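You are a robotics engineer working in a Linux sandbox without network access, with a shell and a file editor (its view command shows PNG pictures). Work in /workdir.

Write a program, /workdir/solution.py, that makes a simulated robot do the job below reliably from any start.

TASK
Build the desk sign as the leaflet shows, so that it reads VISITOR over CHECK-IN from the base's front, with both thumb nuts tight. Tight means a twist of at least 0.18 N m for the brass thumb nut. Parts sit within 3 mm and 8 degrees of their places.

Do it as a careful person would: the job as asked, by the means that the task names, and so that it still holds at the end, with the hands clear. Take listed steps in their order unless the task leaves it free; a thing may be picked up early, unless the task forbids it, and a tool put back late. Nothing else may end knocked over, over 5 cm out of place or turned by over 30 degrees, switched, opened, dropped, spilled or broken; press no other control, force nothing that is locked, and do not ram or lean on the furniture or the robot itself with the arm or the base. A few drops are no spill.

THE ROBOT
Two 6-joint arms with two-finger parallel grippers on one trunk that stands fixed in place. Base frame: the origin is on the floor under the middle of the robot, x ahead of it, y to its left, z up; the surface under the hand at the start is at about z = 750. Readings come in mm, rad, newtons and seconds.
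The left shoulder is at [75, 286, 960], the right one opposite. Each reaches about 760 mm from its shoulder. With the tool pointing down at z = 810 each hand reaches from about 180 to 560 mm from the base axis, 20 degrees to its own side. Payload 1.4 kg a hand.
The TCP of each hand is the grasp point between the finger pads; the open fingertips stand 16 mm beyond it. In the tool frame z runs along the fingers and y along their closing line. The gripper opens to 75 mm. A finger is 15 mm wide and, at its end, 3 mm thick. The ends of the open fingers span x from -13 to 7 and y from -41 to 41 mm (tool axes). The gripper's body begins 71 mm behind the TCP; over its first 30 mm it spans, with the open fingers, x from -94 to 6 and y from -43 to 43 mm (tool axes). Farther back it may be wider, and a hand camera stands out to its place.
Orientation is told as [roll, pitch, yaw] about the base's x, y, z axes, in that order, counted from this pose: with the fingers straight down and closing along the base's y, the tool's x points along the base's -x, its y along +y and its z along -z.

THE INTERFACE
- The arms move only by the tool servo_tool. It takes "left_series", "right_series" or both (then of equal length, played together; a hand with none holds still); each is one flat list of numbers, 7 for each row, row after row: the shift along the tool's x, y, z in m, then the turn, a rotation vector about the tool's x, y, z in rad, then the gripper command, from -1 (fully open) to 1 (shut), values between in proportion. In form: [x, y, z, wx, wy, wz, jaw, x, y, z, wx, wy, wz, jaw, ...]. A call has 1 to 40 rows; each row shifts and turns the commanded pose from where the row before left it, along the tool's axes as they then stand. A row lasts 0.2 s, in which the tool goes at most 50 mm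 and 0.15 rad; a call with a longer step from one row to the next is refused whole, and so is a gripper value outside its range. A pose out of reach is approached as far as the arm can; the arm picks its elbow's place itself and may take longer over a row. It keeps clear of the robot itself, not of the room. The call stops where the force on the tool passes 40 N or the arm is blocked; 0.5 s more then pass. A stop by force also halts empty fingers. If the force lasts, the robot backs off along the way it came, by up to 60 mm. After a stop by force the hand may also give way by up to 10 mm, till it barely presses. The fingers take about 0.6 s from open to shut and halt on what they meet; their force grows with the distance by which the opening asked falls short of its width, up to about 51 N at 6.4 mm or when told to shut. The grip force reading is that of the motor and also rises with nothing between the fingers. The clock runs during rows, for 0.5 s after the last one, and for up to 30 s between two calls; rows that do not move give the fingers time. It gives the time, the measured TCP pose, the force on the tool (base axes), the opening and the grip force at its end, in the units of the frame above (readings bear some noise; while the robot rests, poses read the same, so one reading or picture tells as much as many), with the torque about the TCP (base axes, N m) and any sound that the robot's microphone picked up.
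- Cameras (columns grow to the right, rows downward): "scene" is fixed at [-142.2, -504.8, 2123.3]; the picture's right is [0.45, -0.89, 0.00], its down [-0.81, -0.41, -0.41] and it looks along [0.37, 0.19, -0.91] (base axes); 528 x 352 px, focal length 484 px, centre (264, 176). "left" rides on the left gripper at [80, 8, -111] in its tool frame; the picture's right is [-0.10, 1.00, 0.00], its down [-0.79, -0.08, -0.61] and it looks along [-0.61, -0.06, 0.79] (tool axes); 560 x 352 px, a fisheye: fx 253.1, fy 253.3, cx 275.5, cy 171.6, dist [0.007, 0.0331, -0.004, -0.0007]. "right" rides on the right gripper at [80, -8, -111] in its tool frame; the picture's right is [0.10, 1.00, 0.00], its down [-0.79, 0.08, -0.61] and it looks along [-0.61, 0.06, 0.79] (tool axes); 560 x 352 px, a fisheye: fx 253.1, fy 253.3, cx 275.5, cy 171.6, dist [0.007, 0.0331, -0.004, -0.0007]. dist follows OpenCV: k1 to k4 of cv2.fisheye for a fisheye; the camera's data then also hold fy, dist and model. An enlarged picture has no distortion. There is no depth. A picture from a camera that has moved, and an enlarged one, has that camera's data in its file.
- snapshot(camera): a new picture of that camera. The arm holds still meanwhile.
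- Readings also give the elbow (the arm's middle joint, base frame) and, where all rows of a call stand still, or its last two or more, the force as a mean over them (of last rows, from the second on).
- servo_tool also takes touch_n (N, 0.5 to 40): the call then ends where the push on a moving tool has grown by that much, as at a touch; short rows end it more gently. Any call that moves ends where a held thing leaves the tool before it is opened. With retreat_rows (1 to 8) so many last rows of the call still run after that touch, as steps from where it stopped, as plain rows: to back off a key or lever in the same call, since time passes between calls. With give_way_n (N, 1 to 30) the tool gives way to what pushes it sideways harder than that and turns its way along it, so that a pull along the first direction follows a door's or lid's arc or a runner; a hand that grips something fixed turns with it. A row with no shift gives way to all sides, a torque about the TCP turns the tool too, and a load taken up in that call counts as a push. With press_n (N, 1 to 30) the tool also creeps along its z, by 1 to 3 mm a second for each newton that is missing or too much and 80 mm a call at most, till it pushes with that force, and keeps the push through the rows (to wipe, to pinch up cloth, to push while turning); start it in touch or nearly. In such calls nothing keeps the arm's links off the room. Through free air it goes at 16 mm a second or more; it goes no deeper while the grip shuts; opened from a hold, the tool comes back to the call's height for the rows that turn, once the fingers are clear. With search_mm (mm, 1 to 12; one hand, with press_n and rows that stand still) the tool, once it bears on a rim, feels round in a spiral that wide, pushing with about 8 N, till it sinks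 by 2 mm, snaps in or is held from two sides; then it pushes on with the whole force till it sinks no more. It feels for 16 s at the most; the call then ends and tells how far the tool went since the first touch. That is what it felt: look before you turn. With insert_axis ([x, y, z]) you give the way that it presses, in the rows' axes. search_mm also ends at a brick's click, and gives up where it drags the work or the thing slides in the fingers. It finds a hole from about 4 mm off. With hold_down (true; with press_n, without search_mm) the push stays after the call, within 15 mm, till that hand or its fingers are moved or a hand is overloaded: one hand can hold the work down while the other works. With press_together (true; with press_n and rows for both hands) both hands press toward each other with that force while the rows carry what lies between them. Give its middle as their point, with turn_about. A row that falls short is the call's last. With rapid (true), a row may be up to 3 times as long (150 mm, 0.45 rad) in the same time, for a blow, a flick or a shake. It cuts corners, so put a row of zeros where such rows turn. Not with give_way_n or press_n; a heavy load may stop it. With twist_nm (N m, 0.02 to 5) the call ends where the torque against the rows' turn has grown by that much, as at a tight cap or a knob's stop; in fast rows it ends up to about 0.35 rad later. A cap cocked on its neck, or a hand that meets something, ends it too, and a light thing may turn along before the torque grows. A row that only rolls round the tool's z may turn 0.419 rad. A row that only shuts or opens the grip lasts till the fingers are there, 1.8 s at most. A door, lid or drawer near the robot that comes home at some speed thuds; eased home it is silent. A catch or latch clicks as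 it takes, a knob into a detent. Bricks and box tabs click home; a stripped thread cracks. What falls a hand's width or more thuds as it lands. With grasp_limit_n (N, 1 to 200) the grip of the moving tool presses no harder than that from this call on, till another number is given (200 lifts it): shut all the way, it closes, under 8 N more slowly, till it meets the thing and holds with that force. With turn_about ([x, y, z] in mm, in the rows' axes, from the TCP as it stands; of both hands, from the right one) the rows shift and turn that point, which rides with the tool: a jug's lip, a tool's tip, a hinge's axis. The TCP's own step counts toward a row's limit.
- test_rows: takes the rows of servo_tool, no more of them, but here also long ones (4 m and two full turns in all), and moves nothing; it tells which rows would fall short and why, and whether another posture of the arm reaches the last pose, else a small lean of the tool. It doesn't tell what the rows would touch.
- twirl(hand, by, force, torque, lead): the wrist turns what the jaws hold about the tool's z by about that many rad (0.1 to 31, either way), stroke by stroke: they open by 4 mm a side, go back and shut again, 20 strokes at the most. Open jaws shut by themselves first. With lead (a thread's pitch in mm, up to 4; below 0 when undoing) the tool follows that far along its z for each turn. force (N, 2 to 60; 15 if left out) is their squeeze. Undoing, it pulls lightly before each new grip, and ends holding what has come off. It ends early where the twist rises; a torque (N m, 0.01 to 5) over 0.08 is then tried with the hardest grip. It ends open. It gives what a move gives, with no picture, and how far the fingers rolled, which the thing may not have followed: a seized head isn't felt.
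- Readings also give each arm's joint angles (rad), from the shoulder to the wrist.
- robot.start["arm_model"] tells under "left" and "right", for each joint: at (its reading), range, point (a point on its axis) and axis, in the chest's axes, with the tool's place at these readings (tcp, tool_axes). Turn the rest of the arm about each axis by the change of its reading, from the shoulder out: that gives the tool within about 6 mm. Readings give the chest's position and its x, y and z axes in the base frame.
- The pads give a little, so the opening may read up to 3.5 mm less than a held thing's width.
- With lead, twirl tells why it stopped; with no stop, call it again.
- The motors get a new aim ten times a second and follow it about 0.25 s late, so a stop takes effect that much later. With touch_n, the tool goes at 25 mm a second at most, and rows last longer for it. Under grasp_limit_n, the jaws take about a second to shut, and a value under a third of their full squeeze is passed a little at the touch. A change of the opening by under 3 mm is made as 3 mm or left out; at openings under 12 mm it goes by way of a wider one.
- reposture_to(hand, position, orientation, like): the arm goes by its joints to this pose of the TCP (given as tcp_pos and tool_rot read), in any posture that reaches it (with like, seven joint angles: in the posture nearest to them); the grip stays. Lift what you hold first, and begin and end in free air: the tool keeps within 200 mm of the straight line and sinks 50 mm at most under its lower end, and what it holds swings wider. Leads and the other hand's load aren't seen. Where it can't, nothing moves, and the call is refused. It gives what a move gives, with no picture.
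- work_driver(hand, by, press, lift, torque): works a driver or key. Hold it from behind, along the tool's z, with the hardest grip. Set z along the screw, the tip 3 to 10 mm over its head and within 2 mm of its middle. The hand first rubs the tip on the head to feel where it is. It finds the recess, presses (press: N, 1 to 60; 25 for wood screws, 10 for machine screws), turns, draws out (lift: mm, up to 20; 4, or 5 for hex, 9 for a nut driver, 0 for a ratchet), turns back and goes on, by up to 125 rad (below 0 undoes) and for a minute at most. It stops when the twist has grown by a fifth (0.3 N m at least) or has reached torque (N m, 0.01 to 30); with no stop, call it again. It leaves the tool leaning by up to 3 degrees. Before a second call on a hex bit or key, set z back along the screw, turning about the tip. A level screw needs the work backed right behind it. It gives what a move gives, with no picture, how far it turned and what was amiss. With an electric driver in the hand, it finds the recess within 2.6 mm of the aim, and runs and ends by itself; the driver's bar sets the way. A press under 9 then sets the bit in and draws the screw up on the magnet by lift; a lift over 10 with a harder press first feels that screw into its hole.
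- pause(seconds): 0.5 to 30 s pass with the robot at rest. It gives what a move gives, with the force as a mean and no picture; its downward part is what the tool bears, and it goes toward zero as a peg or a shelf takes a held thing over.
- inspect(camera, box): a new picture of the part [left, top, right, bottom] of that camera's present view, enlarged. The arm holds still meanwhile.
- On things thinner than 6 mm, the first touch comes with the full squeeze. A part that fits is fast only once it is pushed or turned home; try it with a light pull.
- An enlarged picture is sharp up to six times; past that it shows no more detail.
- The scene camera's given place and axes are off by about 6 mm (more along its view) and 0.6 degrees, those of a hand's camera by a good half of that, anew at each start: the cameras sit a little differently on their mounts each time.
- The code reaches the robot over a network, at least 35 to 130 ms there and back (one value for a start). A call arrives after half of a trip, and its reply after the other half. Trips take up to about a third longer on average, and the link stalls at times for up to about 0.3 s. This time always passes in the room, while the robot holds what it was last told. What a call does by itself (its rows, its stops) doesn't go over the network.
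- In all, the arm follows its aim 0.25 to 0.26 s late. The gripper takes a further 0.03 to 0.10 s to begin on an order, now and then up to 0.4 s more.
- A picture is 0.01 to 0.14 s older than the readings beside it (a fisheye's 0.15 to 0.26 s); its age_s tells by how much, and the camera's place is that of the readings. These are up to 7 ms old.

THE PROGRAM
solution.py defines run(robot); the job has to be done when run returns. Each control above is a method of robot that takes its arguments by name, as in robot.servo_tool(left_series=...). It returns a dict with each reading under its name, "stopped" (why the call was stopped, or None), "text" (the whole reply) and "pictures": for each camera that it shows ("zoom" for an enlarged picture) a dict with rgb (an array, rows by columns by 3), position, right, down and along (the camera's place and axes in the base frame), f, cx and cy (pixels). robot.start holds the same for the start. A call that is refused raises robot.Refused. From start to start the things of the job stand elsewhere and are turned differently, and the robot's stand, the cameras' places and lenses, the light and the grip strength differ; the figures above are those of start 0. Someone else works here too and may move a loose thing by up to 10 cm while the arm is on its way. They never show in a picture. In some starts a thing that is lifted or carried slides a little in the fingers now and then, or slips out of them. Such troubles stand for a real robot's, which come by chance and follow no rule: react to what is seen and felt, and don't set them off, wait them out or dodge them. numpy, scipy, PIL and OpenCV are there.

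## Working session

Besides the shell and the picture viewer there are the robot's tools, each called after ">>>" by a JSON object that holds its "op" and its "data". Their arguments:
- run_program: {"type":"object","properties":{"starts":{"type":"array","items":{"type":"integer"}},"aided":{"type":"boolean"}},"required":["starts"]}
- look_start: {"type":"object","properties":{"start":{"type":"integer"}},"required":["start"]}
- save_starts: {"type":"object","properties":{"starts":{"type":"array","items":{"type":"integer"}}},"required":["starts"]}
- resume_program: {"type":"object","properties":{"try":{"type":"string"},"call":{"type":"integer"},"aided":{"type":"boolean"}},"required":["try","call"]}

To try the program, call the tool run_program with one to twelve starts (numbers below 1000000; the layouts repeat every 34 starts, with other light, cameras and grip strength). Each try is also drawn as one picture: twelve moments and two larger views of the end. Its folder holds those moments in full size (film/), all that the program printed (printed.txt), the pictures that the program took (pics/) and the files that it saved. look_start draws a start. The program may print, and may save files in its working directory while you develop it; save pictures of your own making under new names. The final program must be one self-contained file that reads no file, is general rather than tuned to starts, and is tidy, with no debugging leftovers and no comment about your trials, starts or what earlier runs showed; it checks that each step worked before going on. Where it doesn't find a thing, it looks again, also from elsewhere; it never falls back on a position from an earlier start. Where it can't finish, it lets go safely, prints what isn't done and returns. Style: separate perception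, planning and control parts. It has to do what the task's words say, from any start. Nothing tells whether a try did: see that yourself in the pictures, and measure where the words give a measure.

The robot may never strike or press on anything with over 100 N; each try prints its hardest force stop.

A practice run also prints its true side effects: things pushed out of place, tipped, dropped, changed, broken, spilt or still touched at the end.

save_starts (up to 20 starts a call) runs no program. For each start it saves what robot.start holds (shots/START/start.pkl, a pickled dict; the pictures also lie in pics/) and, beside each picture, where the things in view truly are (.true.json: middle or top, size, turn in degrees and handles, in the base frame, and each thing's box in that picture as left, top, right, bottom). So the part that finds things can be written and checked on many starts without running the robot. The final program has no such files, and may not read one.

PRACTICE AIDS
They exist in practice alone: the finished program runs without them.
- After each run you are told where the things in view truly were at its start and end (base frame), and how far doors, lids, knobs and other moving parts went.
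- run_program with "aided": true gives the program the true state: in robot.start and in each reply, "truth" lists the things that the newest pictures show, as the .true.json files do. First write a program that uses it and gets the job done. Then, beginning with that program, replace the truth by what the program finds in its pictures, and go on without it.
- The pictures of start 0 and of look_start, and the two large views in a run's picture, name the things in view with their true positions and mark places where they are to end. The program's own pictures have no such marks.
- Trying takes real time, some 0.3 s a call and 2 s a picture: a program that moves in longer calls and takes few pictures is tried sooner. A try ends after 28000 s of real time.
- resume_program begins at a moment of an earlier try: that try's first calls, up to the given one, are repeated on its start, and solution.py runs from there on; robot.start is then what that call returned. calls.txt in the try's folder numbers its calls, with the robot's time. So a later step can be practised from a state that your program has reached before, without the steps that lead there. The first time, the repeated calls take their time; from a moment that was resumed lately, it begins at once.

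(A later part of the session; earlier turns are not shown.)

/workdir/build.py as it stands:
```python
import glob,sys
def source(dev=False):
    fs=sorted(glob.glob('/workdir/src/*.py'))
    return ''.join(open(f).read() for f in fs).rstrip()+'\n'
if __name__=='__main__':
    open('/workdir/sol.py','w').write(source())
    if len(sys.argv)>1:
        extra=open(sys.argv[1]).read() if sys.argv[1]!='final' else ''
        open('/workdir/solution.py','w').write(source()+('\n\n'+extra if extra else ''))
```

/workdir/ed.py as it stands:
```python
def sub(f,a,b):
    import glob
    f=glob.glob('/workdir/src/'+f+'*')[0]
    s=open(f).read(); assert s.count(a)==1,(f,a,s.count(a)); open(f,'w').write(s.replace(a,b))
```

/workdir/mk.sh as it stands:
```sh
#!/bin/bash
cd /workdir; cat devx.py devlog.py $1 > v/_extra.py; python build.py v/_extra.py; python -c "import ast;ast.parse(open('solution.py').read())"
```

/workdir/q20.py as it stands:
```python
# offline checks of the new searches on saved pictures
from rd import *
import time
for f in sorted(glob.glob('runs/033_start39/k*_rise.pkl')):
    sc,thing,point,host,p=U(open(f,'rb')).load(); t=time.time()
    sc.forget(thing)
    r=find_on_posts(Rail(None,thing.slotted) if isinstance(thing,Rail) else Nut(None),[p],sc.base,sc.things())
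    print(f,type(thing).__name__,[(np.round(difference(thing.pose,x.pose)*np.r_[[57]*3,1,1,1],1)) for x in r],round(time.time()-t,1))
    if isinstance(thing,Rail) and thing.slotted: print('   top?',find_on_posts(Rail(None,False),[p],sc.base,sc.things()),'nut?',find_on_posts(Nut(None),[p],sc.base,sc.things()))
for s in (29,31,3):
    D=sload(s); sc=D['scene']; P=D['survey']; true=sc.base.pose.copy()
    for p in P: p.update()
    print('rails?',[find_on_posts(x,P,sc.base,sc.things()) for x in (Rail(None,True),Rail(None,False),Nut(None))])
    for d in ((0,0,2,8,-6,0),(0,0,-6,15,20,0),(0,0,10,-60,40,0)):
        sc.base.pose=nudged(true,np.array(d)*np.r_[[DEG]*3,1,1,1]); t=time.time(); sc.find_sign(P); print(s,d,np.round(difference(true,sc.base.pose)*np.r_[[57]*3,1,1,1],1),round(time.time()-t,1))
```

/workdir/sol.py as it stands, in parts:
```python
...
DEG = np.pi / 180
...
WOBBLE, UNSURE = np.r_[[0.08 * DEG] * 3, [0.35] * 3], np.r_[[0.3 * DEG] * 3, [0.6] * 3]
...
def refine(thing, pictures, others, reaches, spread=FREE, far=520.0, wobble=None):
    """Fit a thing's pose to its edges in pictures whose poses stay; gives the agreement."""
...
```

```bash
cd /workdir && cat src/95_job.py devx.py devlog.py ed.py lg.sh
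```

```text
# ======================================================================================
# The job
# ======================================================================================

class Job(Worker):
    """The leaflet's steps. Each is checked; it is due until it has passed, and again if the
    part that it built in turns out not to be there."""

    MOST_TROUBLES = 8

    def __init__(self, robot):
        super().__init__(robot)
        self.passed = {}
        self.steps = [("finding the parts", self.get_bearings),
                      *self.row_steps(LOWER_ROW, "lower"), ("the slotted rail", self.put_rail, True),
                      *self.row_steps(UPPER_ROW, "upper"), ("the top rail", self.put_rail, False)]
        for side, post in zip(("right", "left"), Base.posts):
            self.steps += [(f"starting the {side} nut", self.start_nut, post),
                           (f"tightening the {side} nut", self.tighten_nut, post)]

    def row_steps(self, row, name):
        return [*((f"tile {letter} in slot {index + 1} of the {name} row", self.put_tile, row, index)
                  for index, letter in enumerate(row)), (f"checking the {name} row", self.check_row, row)]

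    def steps_due(self):
        return [step for step in self.steps
                if step[0] not in self.passed or self.passed[step[0]] not in [None, *self.scene.built]]

    def host_of(self, row):
        return next(thing for thing in [self.scene.base, *self.scene.built] if getattr(thing, "row", "") == row)

    def tiles_in(self, host):
        seats = np.array([Slot(host, index).seat[:3, 3] for index in range(len(host.row))])
        return [thing for thing in self.scene.built if np.linalg.norm(seats - thing.place, axis=1).min() < 5]

    def tile_with(self, letter, goal):
        """A loose tile with this letter; tiles that can't be read where they lie are moved."""
        def effort(tile):
            return np.linalg.norm(tile.place - self.scene.base.place)

        for _ in range(8):
            if not any(tile.letter == letter for tile in self.scene.all_loose(Tile)):
                self.read_letters(self.scene.all_loose(Tile))
            found, unread = ([t for t in self.scene.all_loose(Tile) if t.letter == k] for k in (letter, None))
            if found:
                return min(found, key=effort)
            if unread:
                tile = min(unread, key=effort)
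                self.study(tile)
                self.read_letters([tile])
                if tile.letter is None:
                    self.advance(tile, goal, direct=False)
            elif self.scene.lacks(Tile):
                self.search(Tile)
            else:
                for tile in self.scene.all_loose(Tile):
                    tile.letter = None
        raise Trouble(f"no tile {letter} is found")

    def put_tile(self, row, index):
        host, hand = self.host_of(row), self.hands["right"]
        slots = [Slot(host, index, side) for side in (-1, 1)]
        for tile in self.tiles_in(host):
            if (tile.place - slots[0].seat[:3, 3]) @ host.pose[:3, 1] < 0:
                self.scene.loosen(tile)
        obstacles = Obstacles(self.scene.things(*self.scene.all_loose(Tile), *self.scene.in_the_way()))

        @functools.lru_cache(maxsize=None)
        def goal(arm, grasp):
            return min(slot.cost(arm, grasp, obstacles) for slot in slots) if arm is hand.arm else np.inf

        tile = self.tile_with(row[index], goal)
        self.fetch(tile, goal)
        seating = Seating(hand, host, index, self.scene)
        self.reach(hand, seating.tool(Seating.HIGH))
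        seating.run()
        self.scene.build_in(tile, Slot(host, index).seat)
        hand.release()
        self.check_tiles([tile], host)
        self.trust(tile)
        return tile

    def check_tiles(self, tiles, host):
        """See from the front that these tiles show their letters and sit in their slots."""
        used, doubts = {tile: [] for tile in tiles}, Counter()
        while used:
            hand, shown = self.look_at([face_target(tile, eyes) for tile, eyes in used.items() if doubts[tile] < 5])
            if not shown:
                tile = next(iter(used))
                raise Trouble(f"tile {tile.letter} doesn't sit in its slot", tile)
            for tile, *_ in shown:
                picture = hand.zoom(transform(tile.pose, box_corners((-20, -40, -34), (20, 40, 24))))
                used[tile].append(picture.eye)
                sits = self.scene.sits(tile, host, picture)
                doubts[tile] += 1 if sits is None else 2
                if sits:
                    del used[tile]

    def check_row(self, row):
        self.check_tiles(self.tiles_in(self.host_of(row)), self.host_of(row))

    def put_rail(self, slotted):
        hand, base = self.hands["right"], self.scene.base
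        if not any(rail.slotted == slotted for rail in self.scene.all_loose(Rail)):
            self.search(Rail)
            raise Trouble("a rail is not found")
        rail = next(rail for rail in self.scene.all_loose(Rail) if rail.slotted == slotted)
        seat = base.pose @ shift(0, 0, rail.seat)
        obstacles = Obstacles(self.scene.things(rail, *self.scene.in_the_way()))

        def goal(arm, grasp):
            return rail_cost(arm, grasp, rail, base, obstacles) if arm is hand.arm else np.inf

        if np.abs(rail.corners - transform(seat, rail.solids[0].corners)).max() > 2.5:
            self.fetch(rail, goal)
            mounting = Mounting(hand, self.scene)
            self.reach(hand, mounting.beside(15))
            mounting.run()
            hand.release()
        self.scene.build_in(rail, seat)
        if not all(self.is_down(rail, np.array([*post, rail.height]), post) for post in Base.posts):
            raise Trouble("the rail doesn't sit on its seat", rail)
        self.trust(rail)
        return rail

    def is_down(self, thing, point, post):
        """Whether a point of a part on a post is seen at its place, in one of a few views."""
        base, eyes = self.scene.base, []
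        points = transform(base.pose, box_corners((-20, -20, 10), (20, 20, 150)) + (*post, 0))
        ahead = transform(thing.pose, point) - 22 * base.pose[:3, 0]
        for _ in range(3):
            hand, _ = self.look_at([Target(thing, ahead[None], -base.pose[:3, 0], (0.35, 1.0), eyes, 12 * DEG)])
            picture = hand.zoom(points)
            eyes.append(picture.eye)
            if abs(self.scene.rise(thing, point, base, picture)) < 2.5:
                return True
        return False

    def start_nut(self, post):
        tip = transform(self.scene.base.pose, (*post, POST_TIP))
        if not self.scene.all_loose(Nut):
            self.search(Nut)
            raise Trouble("a thumb nut is not found")
        nut = min(self.scene.all_loose(Nut), key=lambda nut: np.linalg.norm(nut.place - tip))
        if not self.scene.on_posts(nut):
            hand = self.fetch(nut, functools.lru_cache(maxsize=None)(functools.partial(nut_cost, tip=tip)))
            threading = Threading(hand, post, self.scene)
            self.reach(hand, threading.tool(NUT_HOVER, threading.yaws[0]))
            threading.run()
            hand.release()
        self.scene.build_in(nut, self.scene.base.pose @ shift(*post, POST_TIP))
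        self.trust(nut)
        return nut

    def tighten_nut(self, post):
        seat = self.scene.base.pose @ shift(*post, NUT_SEAT)
        nut = min(self.scene.built, key=lambda thing: np.linalg.norm(thing.place - seat[:3, 3]))
        screwing = max((Screwing(hand, post, self.scene, nut) for hand in self.hands.values()),
                       key=lambda screwing: len(screwing.yaws) + 3 * (screwing.hand is self.active))
        screwing.hand.aim_gap(screwing.OPEN)
        self.reach(screwing.hand, screwing.above())
        screwing.run()
        screwing.hand.release()
        nut.pose = seat
        if not self.is_down(nut, np.zeros(3), post):
            raise Trouble("the nut doesn't sit on the rail")

    def work(self):
        """Do the steps that are due; gives the trouble at which it gives up, if any."""
        troubles, shaken = Counter(), False
        while self.steps_due():
            name, action, *arguments = self.steps_due()[0]
            try:
                if shaken and self.scene is not None:
                    self.recover()
                else:
                    self.passed[name] = action(*arguments)
                shaken = False
            except Exception as trouble:
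                troubles[name] += 1
                if troubles[name] >= self.MOST_TROUBLES:
                    return trouble
                self.doubtful += filter(None, [getattr(trouble, "thing", None)])
                shaken = True
        return None

    def leave(self):
        """Let go of what is held and take both hands out of the way."""
        for hand in (self.active, *self.hands.values()):
            try:
                if hand.held is not None:
                    self.free_hand()
                self.park(hand)
            except Exception as trouble:
                print(f"The {hand.side} hand stays where it is: {trouble}.")


def run(robot):
    job = Job(robot)
    trouble = job.work()
    job.leave()
    if trouble is None:
        print("The sign reads VISITOR over CHECK-IN, and both thumb nuts are tight.")
    else:
        print(f"Not done ({trouble}):", "; ".join(step[0] for step in job.steps_due()))
# ---- dev helpers (appended to the sources for experiments)
import pickle, sys, os, re, time
np.set_printoptions(precision=2, suppress=True, linewidth=200, legacy="1.25")
class _U(pickle.Unpickler):
    def find_class(self, m, n):
        return globals()[n] if m in ('sol', 'solution', '__main__', __name__) and n in globals() else super().find_class(m, n)
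def start_number():
    return int(re.search(r'start(\d+)', os.getcwd()).group(1))
def load_cal(hands):
    C = _U(open(f'/workdir/cal/cal{start_number()}.pkl', 'rb')).load()
    for k, h in hands.items():
        h.arm.errors = C['arms'][k].errors; h.white = C['pics'][k][0].white
    return C
def deg6(t): return np.r_[t[:3] / DEG, t[3:]]
def rel(a, b):
    m = inverse(a) @ b; return deg6(np.r_[rotation_vector(m), m[:3, 3]])
_n = [0]
def show(p, things, tag='', reach=1.5, others=()):
    k = 2 if p.distortion is not None else 1
    im = cv2.resize((255 * (p.rgb[..., ::-1] / 255.)**.75).astype('u1'), None, fx=k, fy=k, interpolation=cv2.INTER_CUBIC)
    for t in things:
        e = t.outline(transform(inverse(t.pose), p.eye))
        for uv in p.project(transform(t.pose, e.points)):
            if np.abs(uv).max() < 2000: cv2.circle(im, tuple(int(round(v * 16)) for v in (uv + .5) * k - .5), 12, (0, 255, 0), -1, cv2.LINE_AA, 4)
    cv2.putText(im, tag, (5, 15), 0, .5, (0, 255, 255)); _n[0] += 1
    cv2.imwrite(f'dbg_{_n[0]:03d}.png', im)
def brief(h):
    r = h.reading; s = h.side
    return f"t={r['t']:.1f} stop={r['stopped']} F={np.array(r[s+'_wrist_force'])} M={np.array(r[s+'_moment'])} gap={r[s+'_finger_gap']} gf={r[s+'_grasp_force']} lag={(h.command-h.joints)*1000}"
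class _P(pickle.Pickler):
    def persistent_id(self, o):
        return o.__name__ if isinstance(o, type) and globals().get(o.__name__) is o and o.__module__ == __name__ else None
_U.persistent_load = lambda self, n: globals()[n]
def dump(o, path):
    with open(path, 'wb') as f: _P(f).dump(o)
def load(path): return _U(open(path, 'rb')).load()
def _arm_state(self, d):
    self.__dict__.update(d)
    if 'footing' not in d and len(self.errors) == 35:
        e = self.errors.copy(); old = shift(*self.foot) @ twist_frame(e[6:12]) @ shift(*-self.foot)
        self.assume(e); self.footing = old; self.zeroing = np.zeros(3); self.carry(np.eye(4))
Arm.__setstate__ = _arm_state
# ---- dev logging (appended after devx)
import traceback, json, zlib
LOG = []
class Proxy:
    def __init__(s, robot, calls=0):
        s._r, s.calls, s.t, s.start, s.Refused = robot, calls, robot.start['t'], robot.start, robot.Refused
    def __getattr__(s, n):
        f = getattr(s._r, n)
        def g(**k):
            s.calls += 1
            r = f(**k); s.t = r.get('t', s.t) or s.t
            if r.get('stopped') or re.search('thud|click|crack|sound|hear', r['text']): log('  REPLY', r['text'][:300].replace('\n', ' | '))
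            return r
        return g
PX = [None]
_lf = [None]
def log(*a):
    if _lf[0] is None: _lf[0] = open('log.txt', 'w', buffering=1)
    print(f'{PX[0].t:7.1f} #{PX[0].calls}', *a, file=_lf[0])
def nm(t): return f"{type(t).__name__}{getattr(t,'letter','') or ''}@{t.place.round().astype(int)}"
def pz(p): return f"{p[:3,3].round(1)} z{p[2,:3].round(2)} yaw{heading(p[:3,0] if abs(p[2,0])<.8 else p[:3,2])/DEG:.0f}"
def gs(g): return f"w{g.width:.0f} z{np.round(g.tool[:3,2],2)} tip{transform(g.tool,(0,0,16)).round()} c{g.cost:.1f}" + (' SKEW' if g.entry is not g.tool else '')
def wrap(owner, name, before=None, after=None):
    f = owner[name] if isinstance(owner, dict) else getattr(owner, name)
    def g(*a, **k):
        c = before(*a, **k) if before else None
        r = f(*a, **k)
        if after: after(r, c, *a, **k)
        return r
    g.__name__ = name
    owner.__setitem__(name, g) if isinstance(owner, dict) else setattr(owner, name, g)
def dbg(p, things, tag):
    k = 2 if p.distortion is not None else 1
    im = cv2.resize((255 * (p.rgb[..., ::-1] / 255.)**.75).astype('u1'), None, fx=k, fy=k, interpolation=cv2.INTER_CUBIC)
    for t in things:
        e = t.outline(transform(inverse(t.pose), p.eye))
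        for uv in p.project(transform(t.pose, e.points)):
            if np.abs(uv).max() < 2000: cv2.circle(im, tuple(int(round(v * 16)) for v in (uv + .5) * k - .5), 12, (0, 255, 0), -1, cv2.LINE_AA, 4)
    cv2.putText(im, f'#{PX[0].calls} {tag}', (5, 15), 0, .5, (0, 255, 255))
    cv2.imwrite(f'd{PX[0].calls:04d}_{tag.split()[0]}.jpg', im)
_ti = Trouble.__init__
def _tinit(s, m, thing=None):
    _ti(s, m, thing); log('TROUBLE', m, thing and nm(thing), '<', ' '.join(f.name for f in traceback.extract_stack()[-9:-1][::-1] if f.name != 'g'))
Trouble.__init__ = _tinit
FIT = [0]
wrap(globals(), 'refine', None, lambda r, c, *a, **k: FIT.__setitem__(0, r))
def _conf(self, thing, pictures):
    before = thing.pose; keep('confirm', self, thing, *pictures)
    r = _conf0(self, thing, pictures)
    d = deg6(difference(before, thing.pose)); log(f'  confirm {nm(thing)} fit {FIT[0]:.2f}', d.round(1), 'OK' if r else 'NOT THERE', len(pictures))
    if pictures and (FIT[0] < .7 or np.abs(d).max() > 3 or not r): dbg(pictures[0], [thing], 'confirm')
    return r
_conf0 = Scene.confirm; Scene.confirm = _conf
def keep(tag, *things):
    for p in things:
        if isinstance(p, Picture): p.masks = {}
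    import io; b = io.BytesIO(); _P(b).dump(things); open(f'k{PX[0].calls:04d}_{tag}.pkl', 'wb').write(b.getvalue())
def _fih(thing, grip, picture, others):
    keep('hand', thing, grip, picture, others)
    try:
        r = _fih0(thing, grip, picture, others); fit = agreement([picture.sight(thing, 1, others)]); d = deg6(difference(grip, r))
        log(f'  in hand fit {fit:.2f} (tool axes)', d.round(1))
        if fit < .7 or np.abs(d).max() > 3: dbg(picture, [thing], 'hand')
        return r
    except Trouble:
        dbg(picture, [thing], 'hand'); raise
_fih0 = find_in_hand; find_in_hand = _fih
def _seen(r, c, self, thing, picture, *w): log(f'  as_seen fit {FIT[0]:.2f}', deg6(difference(thing.pose, r.pose)).round(1)[2:])
wrap(Scene, 'as_seen', None, _seen)
def _rise(r, c, self, thing, point, host, picture):
    keep('rise', self, thing, point, host, picture)
    log(f'  rise {nm(thing)} {r:.1f} fit {FIT[0]:.2f}')
    if abs(r) > 1.5 or FIT[0] < .6 or not isinstance(thing, Tile): dbg(picture, [thing, host], 'rise')
wrap(Scene, 'rise', None, _rise)
def _sits(r, c, self, thing, host, picture):
    log(f'  sits {nm(thing)} {r} {OFF[0]}')
    if not r: keep('sits', self, thing, host, picture); dbg(picture, [thing, host], 'sits')
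OFF = [0]
wrap(globals(), 'letter_offset', None, lambda r, *a: OFF.__setitem__(0, r))
wrap(Scene, 'sits', None, _sits)
wrap(Scene, 'find_sign', lambda s, p: (keep('sign', s, *p), s.base.pose)[1], lambda r, c, s, p: log(' SIGN', deg6(difference(c, s.base.pose)).round(1)))
wrap(Worker, 'lay_down', lambda s, h: log(' LAY DOWN'))
wrap(globals(), 'read_face', None, lambda r, c, tile, picture, others: log('  read', nm(tile), r))
wrap(Worker, 'study', lambda s, t: t.pose, lambda r, c, s, t: log('  study', nm(t), pz(c), '->', pz(t.pose), f'fit {FIT[0]:.2f}'))
wrap(Worker, 'pick', lambda s, h, t, g: log(' pick', h.side, nm(t), pz(t.pose), gs(g)), lambda r, c, s, h, t, g: log(f'  held gap {h.gap}'))
wrap(Worker, 'set_down', None, lambda r, c, s, h, p, st=None: log(' set down', nm(p.thing), pz(p.thing.pose)))
wrap(Worker, 'search', lambda s, k, p=None: log(' search', k.__name__, p), lambda r, c, s, *a: log(' now', [nm(t) for t in s.scene.loose]))
wrap(Scene, 'update', lambda s, p: keep('update', s, *p))
wrap(globals(), 'fit_at', lambda k, p, s, o, plain=False, wobble=None: keep('study', k, s, o, *p) if len(p) < 4 and p and p[0].distortion is None else None, lambda r, *a, **k: FIT.__setitem__(0, r[0]))
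wrap(Hand, 'trim', None, lambda r, c, h, g, *a: log(f'   trim {r:.1f}') if r > 1.5 else None)
wrap(Worker, 'survey', lambda s: log(' survey'))
wrap(Worker, 'get_bearings', None, lambda r, c, s: log('scene', '\n   '.join(f'{type(t).__name__} {pz(t.pose)}' for t in s.scene.things())))
wrap(Seating, 'push', None, lambda r, c, s, *a, **k: log('  seat', a[-1][2], 'W' * (len(a[-1]) > 3), s.felt().round(1)))
wrap(Seating, 'touch_down', None, lambda r, c, s: log('  touched', s.felt().round(1), 'side', s.slot.side))
wrap(Mounting, 'push', None, lambda r, c, s, *a, **k: log('  mount', s.felt().round(1), 'gap', s.hand.gap))
wrap(Threading, 'push', None, lambda r, c, s, *a: log('  thread', s.felt().round(1), 'gap', s.hand.gap, 'M', s.hand.twist, len(a[1])))
wrap(Screwing, 'turn', None, lambda r, c, s, y: log(f'  turn {s.yaw/DEG:.1f} (aim {y[-1]/DEG:.1f}) M {s.hand.twist} gap {s.hand.gap} at', (s.hand.tool[:3, 3] - s.tip).round(1)))
wrap(Screwing, 'tighten', lambda s: log(' tighten', np.round(s.friction, 2)), lambda r, c, s: log(' tight', r))
def save(job, path):
    robots = [h.__dict__.pop('robot') for h in job.hands.values()]
    readings = [h.reading for h in job.hands.values()]
    for h in job.hands.values(): h.reading = {k: v for k, v in h.reading.items() if k != 'pictures'}; h.lens.masks = {}
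    steps = job.__dict__.pop('steps')
    rgbs = [h.lens.rgb for h in job.hands.values()]
    for h in job.hands.values(): h.lens.rgb = np.zeros_like(h.lens.rgb)
    import io; b = io.BytesIO(); _P(b).dump(job); open(path, 'wb').write(zlib.compress(b.getvalue(), 1))
    job.steps = steps
    for h, r, d, rgb in zip(job.hands.values(), robots, readings, rgbs): h.robot, h.reading, h.lens.rgb = r, d, rgb
def restore(path, robot):
    import io; job = _U(io.BytesIO(zlib.decompress(open(path, 'rb').read()))).load()
    for h in job.hands.values(): h.robot = robot
    keep = dict(job.__dict__); wi = Worker.__init__; Worker.__init__ = lambda s, r: None
    Job.__init__(job, robot); Worker.__init__ = wi; job.__dict__.update(keep); job.__dict__.setdefault('stuck_with', None)
    return job
def _step(name):
    def before(s, *a):
        log('STEP', name, *a); save(s, f'job{PX[0].calls:04d}.pkl')
    wrap(Job, name, before)
    f = getattr(Job, name)
    def g(*a):
        try: return f(*a)
        except Trouble: raise
        except Exception: log('ERROR', traceback.format_exc()); print(traceback.format_exc()[-400:]); raise
    setattr(Job, name, g)
for _name in ('put_tile', 'check_row', 'put_rail', 'start_nut', 'tighten_nut', 'recover'): _step(_name)
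def begin(robot, resume=None):
    PX[0] = Proxy(robot, int(re.search(r'job(\d+)', resume).group(1)) if resume else 0)
    return restore(resume, PX[0]) if resume else Job(PX[0])
def sub(f,a,b):
    import glob
    f=glob.glob('/workdir/src/'+f+'*')[0]
    s=open(f).read(); assert s.count(a)==1,(f,a,s.count(a)); open(f,'w').write(s.replace(a,b))
#!/bin/bash
# lg.sh RUN START [pattern]
f=$(ls -d /workdir/runs/$1_start$2)/log.txt
grep -E "${3:-TROUBLE|STEP|REPLY|search|study|Error|survey}" $f | cut -c1-${4:-170}
```

```bash
cd /workdir && python - <<'E'
from ed import sub
sub('50', """    thing.pose = base.pose @ max(poses, key=agreement_at)
    spread = np.r_[2 * DEG, 2 * DEG, 0.3 * DEG, 1.0, 1.0, 4.0]
    return [thing] * (refine(thing, pictures, others, (4, 3, 2), spread, 650, UNSURE) > 0.55)
""", """    if not poses:
        return []
    thing.pose = base.pose @ max(poses, key=agreement_at)
    spread = np.r_[2 * DEG, 2 * DEG, 0.3 * DEG, 1.0, 1.0, 4.0]
    return [thing] if refine(thing, pictures, others, (4, 3, 2), spread, 650, UNSURE) > 0.55 else []
""")
E
python build.py; time python q20.py
```

```text
runs/033_start39/k0387_rise.pkl Rail [array([-0.1, -0.8,  0. , -0.1,  0.5, -0.1])] 1.2
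   top? [] nut? []
runs/033_start39/k0389_rise.pkl Rail [array([ 0.1, -0. ,  0. ,  0.3,  0.3,  0.2])] 0.8
   top? [] nut? []
runs/033_start39/k0664_rise.pkl Rail [array([0.5, 0.2, 0. , 0.3, 0.2, 0.2])] 0.1
runs/033_start39/k0666_rise.pkl Rail [array([ 0. ,  0.7, -0. ,  0.3,  0. , -0.2])] 0.1
runs/033_start39/k0829_rise.pkl Nut [array([-0.4,  2.3,  0. , -0.2,  0.3,  0.6])] 0.1
runs/033_start39/k0985_rise.pkl Nut [array([-1.1,  2.8,  0. , -0.2,  0.7,  2.3])] 0.1
rails? [[], [], []]
29 (0, 0, 2, 8, -6, 0) [-0. -0. -0. -0.  0. -0.] 5.0
29 (0, 0, -6, 15, 20, 0) [-0. -0. -0. -0.  0. -0.] 3.4
29 (0, 0, 10, -60, 40, 0) [-0. -0. -0. -0.  0. -0.] 3.0
rails? [[], [], []]
31 (0, 0, 2, 8, -6, 0) [ 0. -0. -0. -0.  0. -0.] 4.3
31 (0, 0, -6, 15, 20, 0) [ 0. -0. -0. -0.  0. -0.] 3.5
31 (0, 0, 10, -60, 40, 0) [ 0. -0. -0. -0.  0. -0.] 3.1
rails? [[], [], []]
3 (0, 0, 2, 8, -6, 0) [-0.  0.  0. -0.  0.  0.] 3.7
3 (0, 0, -6, 15, 20, 0) [-0. -0.  0. -0.  0. -0.] 3.3
3 (0, 0, 10, -60, 40, 0) [-0. -0.  0. -0.  0. -0.] 2.9
real	1m17.227s
user	1m15.304s
sys	0m1.800s
```

```bash
cd /workdir && cat src/70_plan.py src/75_grasps.py
```

```text
# ======================================================================================
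# Planning: free space and routes
# ======================================================================================

APPROACHES, LIFTS = (70.0, 50.0, 35.0), (35.0, 20.0)
TIGHT, ROOMY, GUARD = 2.0, 16.0, 8.0
LEVERS = np.array([400.0, 400.0, 350.0, 240.0, 170.0, 60.0])
CARRY_POSTURE = np.array([0.0, 0.1, 1.6, np.pi - 1.7, 0.0, 0.0])


def surface_points(solid, step):
    """Points on the faces of a solid that is a box, or two rectangles joined by planes."""
    corners = solid.corners.reshape(2, 2, 2, 3)
    shares = [np.linspace(0, 1, int(np.abs(np.diff(corners, axis=k)).max() / step) + 2) for k in range(3)]
    weights = [np.c_[1 - share, share] for share in shares]
    points = np.einsum("ia,jb,kc,abcx->ijkx", *weights, corners)
    outer = np.ones(points.shape[:3], bool)
    outer[1:-1, 1:-1, 1:-1] = False
    return points[outer]


@functools.lru_cache(maxsize=None)
def gripper_points(gap):
    """Points on the fingers, the body, the wrist and the camera, in the tool's frame."""
    *fingers, body, wrist = gripper_solids(gap)
    camera = [Solid.box((-12, -14, -130), (66, 14, -113)), Solid.box((64, -24, -141), (101, 24, -103))]
    rings = [circle(32, z, 12, (-44, 0)) for z in range(-200, -101, 25)]
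    return np.concatenate([*(surface_points(finger, 7.0) for finger in fingers),
                           *(surface_points(piece, 9.0) for piece in [body, *camera]), *rings])


def load_points(thing, grip):
    """Points on a held thing, in the tool's frame."""
    points = [s.corners if len(s.corners) > 8 else surface_points(s, 8.0) for s in thing.solids]
    return transform(grip, np.concatenate(points))


class Obstacles:
    """The desk and the convex pieces of some things, for quick questions of distance."""

    def __init__(self, things):
        pieces = [(thing.pose, solid) for thing in things for solid in thing.bulk]
        corners = [transform(pose, solid.corners) for pose, solid in pieces]
        self.low, self.high = np.array([(c.min(0), c.max(0)) for c in corners]).transpose(1, 0, 2)
        self.planes = [solid.planes @ inverse(pose) for pose, solid in pieces]

    def clearance(self, points, limit=40.0):
        """The least distance from the points to anything, up to a limit."""
        low, high = points.min(0), points.max(0)
        room = min(limit, low[2] - DESK)
        gaps = np.maximum(self.low - high, low - self.high).max(1)
        for k in np.flatnonzero(gaps < max(room, 0)):
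            reach = max(room, 0)
            near = points[points[:, 2] < self.high[k, 2] + reach]
            near = near[np.all((near > self.low[k] - reach) & (near < self.high[k] + reach), 1)]
            if len(near):
                room = min(room, (near @ self.planes[k][:, :3].T + self.planes[k][:, 3]).max(1).min())
        return room

    def room(self, tool, read, points, limit=40.0):
        """The same for points of a tool. The robot itself keeps a margin from its stand, and in
        that goes by the pose that it reads."""
        guarded = Stand.solids[0].distance(transform(read, points)).min() - GUARD
        return self.clearance(transform(tool, points), min(limit, guarded))

    def allow_links(self, arm, joints):
        skeleton = arm.skeleton(joints)
        return self.clearance(np.r_[np.linspace(skeleton[1], skeleton[2], 6), skeleton[3:]], 51.0) > 50

    def allow(self, arm, joints, points, needed):
        """Whether a posture keeps the tool's points that far from all, and the links clear."""
        return (self.room(arm.true_tool(joints), arm.forward(joints), points, needed + 1) > needed
                and self.allow_links(arm, joints))

    def allow_leg(self, arm, start, end, points, needed):
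        """The same for the straight way between two postures."""
        count = int(np.abs((end - start) * [500, 500, 450, 300, 250, 200]).max() / 12) + 2
        way = np.linspace(start, end, count)[np.argsort(np.arange(count) * 0.618 % 1)]
        return all(self.allow(arm, joints, points, needed) for joints in way)


def backed(tool, distance):
    return tool @ shift(0, 0, -distance)


def roomy_along(arm, joints, path, points, obstacles):
    """The postures of a path that are in roomy space, as far as it is no tighter than its start;
    each with its number."""
    needed = min(obstacles.room(arm.true_tool(joints), arm.forward(joints), points) - 1.5, ROOMY)
    for number, posture in enumerate(path):
        if posture is None or arm.room(posture) < 0.01 or not obstacles.allow_leg(
                arm, joints, posture, points, needed):
            return
        if obstacles.allow(arm, posture, points, ROOMY):
            yield number, posture
        joints = posture


def ways_up(arm, joints, points, obstacles):
    """Ways upward from a posture into roomy space, as (cost, postures)."""
    tool, heights = arm.true_tool(joints), (20, 45, 75, 110, 150, 190)
    inward = -unit(np.r_[(tool[:3, 3] - arm.foot)[:2], 0])
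    ways = [(0.0, [joints])] if obstacles.allow(arm, joints, points, ROOMY) else []
    for lean in (0.0, 0.7, -0.4):
        path = (arm.joints_for(shift(*(height * (UP + lean * inward))) @ tool) for height in heights)
        ways += [(heights[k] * (1 + abs(lean)), [joints, posture])
                 for k, posture in roomy_along(arm, joints, path, points, obstacles)]
    for cost, way in list(ways):
        high = CARRY_POSTURE.copy()
        high[[0, 5]] = way[-1][[0, 5]]
        ways.append((cost + 400, [*way, high]))
    return ways


def ways_out(arm, joints, points, obstacles):
    """Ways that first leave a posture in any direction and then go upward."""
    ways = ways_up(arm, joints, points, obstacles)
    directions = unit(np.random.default_rng(0).normal((0, -0.7, 0, 0, 0, 0), 1, (150, 6))) / LEVERS
    paths = (joints + np.outer((15, 35, 60, 90), direction) for direction in directions)
    exits = (found[-1][1] for found in (list(roomy_along(arm, joints, path, points, obstacles))
                                        for path in paths) if found)
    for posture in itertools.islice(exits, 4):
        ways += [(cost + 100, [joints, *way]) for cost, way in ways_up(arm, posture, points, obstacles)]
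    return ways


def plan_route(arm, start, goal, points, obstacles):
    """The lowest clear route between two postures, as a list of postures; None if none."""
    @functools.lru_cache(maxsize=None)
    def clear(first, second):
        return obstacles.allow_leg(arm, np.array(first), np.array(second), points, ROOMY)

    for escapes in (ways_up, ways_out):
        pairs = itertools.product(*(escapes(arm, end, points, obstacles) for end in (start, goal)))
        for (_, up), (_, down) in sorted(pairs, key=lambda pair: pair[0][0] + pair[1][0]):
            legs = [*(way[-2:] for way in (up, down) if way[-1][1] == CARRY_POSTURE[1]), (up[-1], down[-1])]
            if all(clear(*map(tuple, leg)) for leg in legs):
                return [*up[1:], *down[::-1]]
    return None


# ======================================================================================
# Planning: where to look from
# ======================================================================================

SURVEY = {
    "left": [(440, 220, 975, 95, 0, -10), (270, 160, 985, 75, 0, 0), (380, 40, 975, 40, 0, -12),
             (290, 30, 985, -15, 0, -10), (260, 130, 960, -80, 0, 0), (450, 130, 960, -90, -15, 10),
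             (460, 330, 975, -95, 10, 0), (260, 400, 975, -85, 0, 0), (240, 330, 985, -20, 0, 0)],
    "right": [(290, -230, 985, 0, 0, 0), (250, -60, 975, 30, -8, 0), (400, -120, 975, -60, 0, 15),
              (430, -330, 965, -105, 0, 0), (260, -380, 985, -100, 10, 0), (400, -500, 965, -115, 0, 10),
              (220, -560, 975, -50, -5, 0), (260, -660, 975, 35, 0, 0), (470, -540, 975, 65, 5, -12),
              (250, -440, 960, 75, -10, 0), (430, -300, 950, 95, 0, 0), (330, -140, 945, 100, -20, 0),
              (250, -230, 985, 115, 10, -15)]}
PARKED = {"left": (200, 520, 985, 55), "right": (200, -520, 985, -55)}

Target = namedtuple("Target", "thing points normal facing used apart")


def read_posture(arm, place):
    """The joints for a place given as x, y, z and yaw, pitch, roll in degrees."""
    return arm.backward(tool_down(place[:3], *np.array(place[3:]) * DEG))


def survey_postures(arm, attempt):
    """High postures from which one arm sees its half of the desk; others at each attempt."""
    change = np.array([0.1 * np.sin(2.2 * attempt), 0, 0.03 * (attempt % 3), 0, 0, 0])
    postures = [read_posture(arm, place) + change for place in SURVEY[arm.side]]
    return [joints * [1, 1, 1, 1, 1, 1 - 0.25 * (attempt % 2)] for joints in postures]


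def face_target(tile, used):
    """A tile's letter face, to be seen from ahead, and not again from the places used."""
    return Target(tile, transform(tile.pose, face_points((9, 13))[::13, ::18].reshape(-1, 3)),
                  -tile.pose[:3, 0], (0.4, 1.0), used, 15 * DEG)


def spot_target(thing, place, size, used):
    """What is at a place, to be seen aslant from above, and from another side than before."""
    return Target(thing, place + np.r_[circle(size, 4, 4), [(0, 0, 4)]], UP, (0.55, 0.93), used, 40 * DEG)


class Lookouts:
    """Postures all over the desk from which one arm's camera can look."""

    def __init__(self, arm, lens, base):
        self.arm, self.lens = arm, lens
        reaches = [arm.backward(tool_down((60 + out, arm.foot[1], height), 0, pitch * DEG))
                   for out in (170, 250, 330, 400, 460, 520) for height in (860, 940)
                   for pitch in (-25, 0, 20)]
        postures = np.array([joints + np.array([azimuth, 0, 0, 0, 0, spin]) * DEG for joints in reaches
                             for azimuth in range(-72, 73, 12) for spin in range(-108, 109, 36)])
        postures = postures[arm.room(postures) > 0.05]
        tools = np.array([arm.true_tool(joints) for joints in postures])
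        x, y = tools[:, :2, 3].T
        keep = (x > 170) & (x < base.place[0] + 190) & (np.abs(y - base.place[1]) < 520)
        keep &= y * np.sign(arm.foot[1]) > -220
        self.postures, self.cameras = postures[keep], tools[keep] @ arm.true_mount

    def worths(self, target):
        """How well each lookout shows a target, if nothing is in between."""
        eyes, middle = self.cameras[:, :3, 3], target.points.mean(0)
        local = np.einsum("npi,nij->npj", target.points - eyes[:, None], self.cameras[:, :3, :3])
        good = self.lens.shows_at("open", self.lens.pixels(local))[0].all(1)
        good &= (unit(local)[..., 2] > 0.68).all(1)
        ways, distance = unit(eyes - middle), np.linalg.norm(eyes - middle, axis=1)
        facing = ways @ target.normal
        good &= (facing > target.facing[0]) & (facing < target.facing[1]) & (distance < 520)
        for eye in target.used:
            good &= ways @ unit(eye - middle) < np.cos(target.apart)
        return good * (1 + np.minimum(facing, 0.7) * 250 / np.maximum(distance, 200))

    def choose(self, targets, scene, joints):
        """The best lookout for these targets: its score, its posture and the targets it shows."""
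        worths = np.array([self.worths(target) for target in targets]).T
        effort = (np.abs(self.postures - joints) * [0.4, 0.3, 0.3, 0.2, 0.2, 0.15]).max(1)
        hopes = np.where(worths.any(1), worths.sum(1) - effort, -np.inf)
        obstacles, best = Obstacles(scene.things()), (-np.inf, None, [])
        for k in np.argsort(-hopes)[:300]:
            if hopes[k] <= best[0]:
                break
            if obstacles.allow(self.arm, self.postures[k], gripper_points(MAX_GAP), 30.0):
                view = self.lens.seen_from(self.postures[k])
                shown = [i for i in np.flatnonzero(worths[k])
                         if not view.hidden(targets[i].points, scene.things(targets[i].thing), 1.5).any()]
                score = worths[k, shown].sum() - effort[k]
                if shown and score > best[0]:
                    best = score, self.postures[k], [targets[i] for i in shown]
        return best


# ======================================================================================
# Planning: grasps, and changes of grasp by way of the desk
# ======================================================================================

class Grasp:
    """The tool's pose in a thing's frame, the width between the pads, and how poor a hold it is.

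    With a skew the fingers meet the thing turned by that much, and align it as they shut."""

    def __init__(self, tool, width, cost, skew=None):
        self.tool, self.width, self.cost = tool, width, cost
        self.entry = tool if skew is None else frame(rotation(skew)) @ tool
        self.gap = round(min(width + 18 + (0 if skew is None else 24 * np.linalg.norm(skew)), MAX_GAP))


Hold = namedtuple("Hold", "arm grasp")
Stage = namedtuple("Stage", "release rest cost")
STEEPEST, STAGE_COST, TYPICAL_SQUEEZE, PAD_LENGTH = -0.4, 12.0, 1.2, 18.0
GRIPPER_HULL = gripper_points(30)[ConvexHull(gripper_points(30)).vertices]


def grasp_frame(closing, approach, tip):
    """The tool's pose with the fingertips' middle at `tip`."""
    return frame(np.c_[np.cross(closing, approach), closing, approach], tip - 16 * approach)


def tile_grasps():
    """Grasps across each pair of faces, from all around, deep and shallow."""
    grasps = []
    for axis, flip, angle in itertools.product(range(3), (1, -1), np.arange(0, 360, 10) * DEG):
        closing = flip * np.eye(3)[axis]
        approach = np.roll([0, np.cos(angle), np.sin(angle)], axis)
        steep = abs(approach[2])
        asides = (0, -13, 13, -19, 19)[:1 + 2 * (axis < 2) * ((steep < 0.9) * 1 + (steep < 0.7))]
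        forward = [7 * np.cross(closing, np.round(approach))] * int(axis == 0 and steep > 0.9)
        for aim in [*np.outer(asides, UP), *forward]:
            slope = np.maximum(np.abs(approach), 1e-9)
            before, beyond = (((TILE / 2 + way * aim * np.sign(approach)) / slope).min() for way in (1, -1))
            for bite, cost in ((24, 0.0), (17, 0.5), (9.5, 2.0), (6.5, 3.5)):
                if bite < before + beyond + 1 and (bite > 7 or before < 10):
                    tool = grasp_frame(closing, approach, aim + (bite - before) * approach)
                    grasps.append(Grasp(tool, TILE[axis], cost + 0.5 * axis + aim @ aim / 18**2))
    return grasps


def nut_grasps():
    """Grasps across the head, from above, from below and from the side; and across the faces."""
    grasps = []
    for beyond, cost in ((6.5, 0.0), (3.5, 1.0), (1.0, 2.5)):
        for angle in np.arange(0, 360, 10) * DEG:
            approach = np.array([np.sin(angle), 0, np.cos(angle)])
            tool = grasp_frame(np.array([0, 1, 0]), approach, 2.5 * UP + beyond * approach)
            grasps.append(Grasp(tool, 2 * NUT_HEAD[0], cost))
        for flip in (1, -1):
            tool = grasp_frame(flip * UP, np.array([1, 0, 0]), np.array([beyond - 3, 0, 0]))
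< truncated lines 289-332 >
...rame, is at each of the thing's
    poses; this minds only the arm and the desk."""
    tools, costs = np.reshape(tools, (-1, 4, 4)), np.full((len(arms), len(poses)), np.inf)
    steep = tools[:, :3, 2] @ poses[:, 2, :3].T < STEEPEST
    for arm in dict.fromkeys(arms):
        pairs = np.argwhere(steep & np.array([other is arm for other in arms])[:, None])
        for rows, columns in (part.T for part in np.array_split(pairs, len(pairs) // 20000 + 1)):
            placed = poses[columns] @ tools[rows]
            height = (placed[:, 2, :3] @ GRIPPER_HULL.T).min(1) + placed[:, 2, 3] - DESK
            room = arm.room(arm.rough_joints(placed))
            cost = (3 * (1 + placed[:, 2, 2]) + 0.1 / np.maximum(room, 0.02)
                    + np.maximum(6 / np.maximum(height, TIGHT), TYPICAL_SQUEEZE))
            costs[rows, columns] = np.where((room > 0.02) & (height > TIGHT), cost, np.inf)
    return costs


def leeway(arm, tool, move, distances):
    """The first of these distances by which the arm can move the tool from a pose; else 0."""
    return next((d for d in distances if arm.joints_for(move(tool, d), margin=0.04) is not None), 0.0)


def grasp_cost(arm, tool, grasp, obstacles, needed=TIGHT):
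    """How awkward it is to take or leave a thing with the tool at a pose; inf if impossible."""
    joints = arm.joints_for(tool, margin=0.02 + 0.015 * needed)
    if tool[2, 2] > STEEPEST or joints is None:
        return np.inf
    opened, closed = gripper_points(grasp.gap), gripper_points(round(grasp.width))
    reading = arm.forward(joints) @ inverse(tool)
    clear = obstacles.room(tool, reading @ tool, opened, 12.0)
    if clear <= needed or not obstacles.allow_links(arm, joints):
        return np.inf
    back, lift = leeway(arm, tool, backed, APPROACHES), leeway(arm, tool, raised, LIFTS)
    if not (back and lift):
        return np.inf
    for way, points in [*((backed(tool, share * back), opened) for share in (0.2, 0.45, 0.7, 1)),
                        *((raised(tool, share * lift), closed) for share in (0, 0.5, 1))]:
        clear = obstacles.room(way, reading @ way, points, clear)
        if clear <= needed:
            return np.inf
    blind = Stand.solids[0].hides(transform(backed(tool, back), arm.mount[:3, 3]), transform(tool, [(0, 0, 25)]))
    return (3 * (1 + tool[2, 2]) + 6 / clear + 0.1 / arm.room(joints) + 3 * blind[0]
            + (APPROACHES[0] - back + LIFTS[0] - lift) / 15)


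def free_spots(scene, thing, shunned):
    """Places on the bare desk with room around them, spread out, as (cost, place)."""
    spots = level_grid(DESK, 12.0).reshape(-1, 3)
    spots = spots[(spots[:, :2] @ scene.extent[:, :2].T + scene.extent[:, 2]).max(1) < -25]
    for other in shunned:
        spots = spots[other.distance(spots) > 130]
    low, high = (np.min([other.distance(spots + height * UP) for other in scene.things(thing)
                         if other.corners[:, 2].max() > DESK + height], 0) for height in (2, 95))
    costs = np.where(low > 32, 60 / np.clip(low, 32, 90) + 80 / np.clip(high, 20, 160), np.inf)
    chosen = []
    while np.isfinite(costs.min()):
        chosen.append((costs.min(), spots[costs.argmin()]))
        costs[np.linalg.norm(spots - chosen[-1][1], axis=1) < 60] = np.inf
    return chosen


def stages(thing, spots, obstacles):
    """The ways in which a thing can be left at these spots."""
    corners = transform(inverse(thing.pose), thing.corners)

    def on_desk(axes, spot):
        return frame(axes, spot - (corners @ axes[2]).min() * UP)

    found = [Stage(on_desk(rot_z(yaw) @ release, spot), on_desk(rot_z(yaw) @ rest, spot),
                   STAGE_COST + cost + own + np.linalg.norm(spot - thing.place) / 400)
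             for cost, spot in spots for release, rest, own in RESTS[type(thing)]
             for yaw in np.arange(0, 360, 30) * DEG]
    if isinstance(thing, Rail):
        points = load_points(thing, shift(0, 0, 8))
        found = [s for s in found if obstacles.clearance(transform(s.rest, points), 8.0) > 7.5]
    return found


class Transfer:
    """Plans how a thing gets into a grasp that suits a goal, by way of the desk if need be.

    `goal(arm, grasp)` tells how awkward a grasp is for what is to be done with the thing; without
    a goal any stage will do that is not near the shunned things. All choices are first rated
    roughly; the most promising are then rated exactly."""

    def __init__(self, scene, thing, arms, goal=None, shunned=()):
        self.thing, self.obstacles = thing, Obstacles(scene.things(thing))
        self.aliases = np.array(thing.aliases)
        self.holds = [Hold(arm, grasp) for arm in arms for grasp in GRASPS[type(thing)]]
        self.goals = np.array([goal(*hold) if goal else np.inf for hold in self.holds])
        if np.isfinite(self.goals).any():
            self.goals -= self.goals.min()
        self.stages = stages(thing, free_spots(scene, thing, shunned), self.obstacles)
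        self.releases, self.rests = (np.reshape([stage[k] for stage in self.stages], (-1, 4, 4)) for k in (0, 1))
        self.own = np.array([stage.cost for stage in self.stages])

    @staticmethod
    def _leavings(holds, releases):
        """The rough costs of leaving the thing from these holds at these poses."""
        return rough_costs([hold.arm for hold in holds], [hold.grasp.tool for hold in holds], releases)

    def _takings(self, holds, poses):
        """The rough costs of taking the thing, by hold, pose and alias."""
        costs = rough_costs([hold.arm for hold in holds], [hold.grasp.entry for hold in holds],
                            (poses[:, None] @ self.aliases).reshape(-1, 4, 4))
        own = np.array([hold.grasp.cost for hold in holds])
        return (costs + own[:, None]).reshape(len(holds), len(poses), len(self.aliases))

    def _take(self, hold, pose, rough):
        """The exact cost of taking the thing at a pose, and the alias with which it is lowest."""
        (arm, grasp), best = hold, (np.inf, None)
        for k in np.argsort(rough):
            if rough[k] < best[0]:
                cost = grasp.cost + grasp_cost(arm, pose @ self.aliases[k] @ grasp.entry, grasp, self.obstacles)
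                best = (cost, self.aliases[k]) if cost < best[0] else best
        return best

    def _onward(self, goals, column):
        """The exact cost of a stage and of going on from it."""
        pose, finals, best = self.rests[column], np.flatnonzero(np.isfinite(goals)), np.inf
        takings = self._takings([self.holds[row] for row in finals], pose[None])[:, 0]
        rough = takings.min(1) + goals[finals]
        for k in np.argsort(rough)[:8]:
            if rough[k] < best:
                best = min(best, self._take(self.holds[finals[k]], pose, takings[k])[0] + goals[finals[k]])
        return self.own[column] + best

    def _rough_onward(self, goals):
        """The rough cost of each stage and of going on from it."""
        finals, onward = np.flatnonzero(np.isfinite(goals)), np.full(len(self.stages), np.inf)
        for rows in np.array_split(finals, len(finals) // 30 + 1):
            takings = self._takings([self.holds[row] for row in rows], self.rests).min(2)
            onward = np.minimum(onward, (takings + goals[rows, None]).min(0, initial=np.inf))
        return self.own + onward

    def _best(self, holds, takings, leavings, onward, goals):
        """The total cost, the hold's number and the stage of the best way through a stage."""
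        onward, rated = onward.copy(), set()
        for _ in range(1500 if leavings.size else 0):
            totals = takings[:, None] + leavings + onward
            row, column = np.unravel_index(totals.argmin(), totals.shape)
            if not np.isfinite(totals[row, column]):
                break
            if goals is not None and column not in rated:
                onward[column] = self._onward(goals, column)
                rated.add(column)
            elif (row, column) not in rated:
                arm, grasp = holds[row]
                leavings[row, column] = grasp_cost(arm, self.releases[column] @ grasp.tool, grasp, self.obstacles)
                rated.add((row, column))
            else:
                return totals[row, column], row, self.stages[column]
        return np.inf, None, None

    def _staging(self, holds, takings):
        """The best way through a stage from which the goal is one, two or three grasps away;
        failing that, through any stage."""
        leavings, goals = self._leavings(holds, self.releases), self.goals
        for _ in range(3):
            onward = self._rough_onward(goals)
            best = self._best(holds, takings, leavings, onward, goals)
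            if np.isfinite(best[0]):
                return best
            useful = np.argsort(onward)[:min(np.isfinite(onward).sum(), 150)]
            goals = (self._leavings(self.holds, self.releases[useful]) + onward[useful]).min(1, initial=np.inf)
        cost, row, stage = self._best(holds, takings, leavings, self.own, None)
        return cost + 3 * STAGE_COST, row, stage

    def _first(self, holds, goals):
        pose = self.thing.pose
        rough = self._takings(holds, pose[None])[:, 0]
        takes = {row: self._take(holds[row], pose, rough[row]) for row in np.flatnonzero(np.isfinite(goals))}
        cost, row = min(((takes[row][0] + goals[row], row) for row in takes), default=(np.inf, None))
        stage = None
        if cost > STAGE_COST + 6:
            takes = [self._take(hold, pose, costs) for hold, costs in zip(holds, rough)]
            rows = [row for row, take in enumerate(takes) if np.isfinite(take[0])]
            staged = self._staging([holds[row] for row in rows], np.array([takes[row][0] for row in rows]))
            if staged[0] < cost:
                cost, row, stage = staged[0], rows[staged[1]], staged[2]
        return (*holds[row], takes[row][1], stage) if np.isfinite(cost) else None

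    def first_hold(self, direct=True):
        """The arm, the grasp and the alias with which to take the thing, and its stage, which is
        None if the grasp suits the goal; None if the thing can't be taken."""
        goals = self.goals if direct else np.full(len(self.holds), np.inf)
        found = self._first(self.holds, goals)
        if found is None:
            holds = [Hold(arm, variant) for arm, grasp in self.holds for variant in skewed(grasp, self.thing)]
            found = self._first(holds, np.repeat(goals, len(holds) // len(goals)))
        return found

    def stage_for(self, arm, grasp):
        """Where to leave the thing that is held with this grasp."""
        stage = self._staging([Hold(arm, grasp)], np.zeros(1))[2]
        if stage is None:
            raise Trouble(f"there is no place for {self.thing.name}")
        return stage


# ======================================================================================
# Planning: the parts' places
# ======================================================================================

TILT_ACROSS, TILT_ALONG = 11 * DEG, 4.5 * DEG
NUT_HOVER, STARTING_HEIGHTS, TURNING_HEIGHTS = 18.0, (-3, 11), (-6, 0)


class Slot:
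    """A tile's place. The tile goes in leaning to the left and to one side (`side` is 1 away
    from the reader, -1 toward), so that one corner leads. That corner's place is told from
    the slot's own corner: inward across the slot, inward along it, and up from the rim."""

    def __init__(self, host, index, side=1):
        self.host, self.index, self.side = host, index, side
        self.ways = np.array([-side, -1, 1])
        self.lead = np.array([side, 1, -1]) * TILE / 2
        self.rim = np.array([0, slot_y(index, len(host.row)), host.height])
        self.corner = self.rim - self.ways * (*SLOT_SIZE, 0) / 2

    @property
    def seat(self):
        return self.host.pose @ shift(*self.rim + (TILE[2] / 2 - SLOT_DEPTH) * UP)

    def leaning(self, place, lean=1.0, swing=0.0):
        """The tile's pose with its leading corner at a place, and that share of the full lean."""
        axes = rot_z(swing) @ rot_y(lean * self.side * TILT_ACROSS) @ rot_x(-lean * TILT_ALONG)
        return self.host.pose @ frame(axes, self.corner + self.ways * place) @ shift(*-self.lead)

    def place_of(self, pose):
        """The place of the leading corner of a tile with this pose."""
        return (transform(inverse(self.host.pose) @ pose, self.lead) - self.corner) * self.ways

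    def direction(self, vector):
        return self.host.pose[:3, :3] @ (self.ways * vector)

    def cost(self, arm, grasp, obstacles, needed=TIGHT):
        """How awkward a grasp is for putting a tile in; the camera has to be on the right."""
        x, y, z = grasp.tool[:3, :3].T
        tip = transform(grasp.tool, (0, 0, 16))
        if abs(y[0]) < 0.95 or x[1] > -0.6 or z[1] < -0.2 or not -6 < tip[2] < 19:
            return np.inf
        poses = [self.leaning((3, 3, -3)), self.leaning((0.6, 0.6, -SLOT_DEPTH), 0.0)]
        return sum(grasp_cost(arm, pose @ grasp.tool, grasp, obstacles, needed) for pose in poses)


def rail_cost(arm, grasp, rail, base, obstacles):
    """How awkward a grasp is for putting a rail over the posts."""
    tools = [base.pose @ shift(0, 0, height) @ grasp.tool for height in (rail.seat, POST_TIP + 15)]
    if arm.joints_for(tools[1], margin=0.08) is None:
        return np.inf
    return grasp_cost(arm, tools[0], grasp, obstacles)


def stroke_yaws(arm, tip, tool, heights):
    """The yaws, clockwise, through which an arm can turn a nut at these heights over a post's
    tip; `tool` is the tool's pose in the nut's frame."""
    yaws = heading(tip - arm.foot) + np.arange(112, -113, -8) * DEG
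    free = [all(arm.joints_for(frame(rot_z(yaw), tip + height * UP) @ tool, margin=0.08) is not None
                for height in heights) for yaw in yaws]
    runs, count = ndimage.label(free)
    return max((yaws[runs == k + 1] for k in range(count)), key=len, default=yaws[:0])


def starting_yaws(arm, tip, tool):
    """The yaws of a nut's first turn; at the first of them it can also be held over the tip."""
    yaws, high = (stroke_yaws(arm, tip, tool, heights) for heights in (STARTING_HEIGHTS, [NUT_HOVER + 8]))
    return yaws[yaws <= high[0]] if np.isin(high, yaws).any() else yaws[:0]


def turning_tool(arm, tip):
    """The tool's pose, in a seated nut's frame, with which an arm has the longest stroke."""
    tools = [frame(rot_y(-tilt * DEG) @ FINGERS_DOWN, 3.5 * UP) @ shift(0, 0, -12) for tilt in (0, 10, 20, 30)]
    return max(tools, key=lambda tool: len(stroke_yaws(arm, tip, tool, TURNING_HEIGHTS)) - 12 * abs(tool[2, 0]))


def nut_cost(arm, grasp, tip):
    """How awkward a grasp is for starting a nut on a post."""
    if grasp.tool[2, 2] > -np.cos(35 * DEG) or abs(grasp.tool[2, 1]) > 0.1:
        return np.inf
    count = len(starting_yaws(arm, tip, grasp.tool))
    return 100 / count + 4 * abs(grasp.tool[2, 0]) if count > 10 else np.inf
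```

```bash
cd /workdir && sed -i '1s/.*/LIMIT, RESUME, MAXTR = 4500, None, 8/' e8.py && ./mk.sh e8.py && cp -r src src_old6 && df -h /workdir | tail -1 && du -sh runs
```

```text
/dev/vda        252G  6.8G   75G   9% /
3.9G	runs
```

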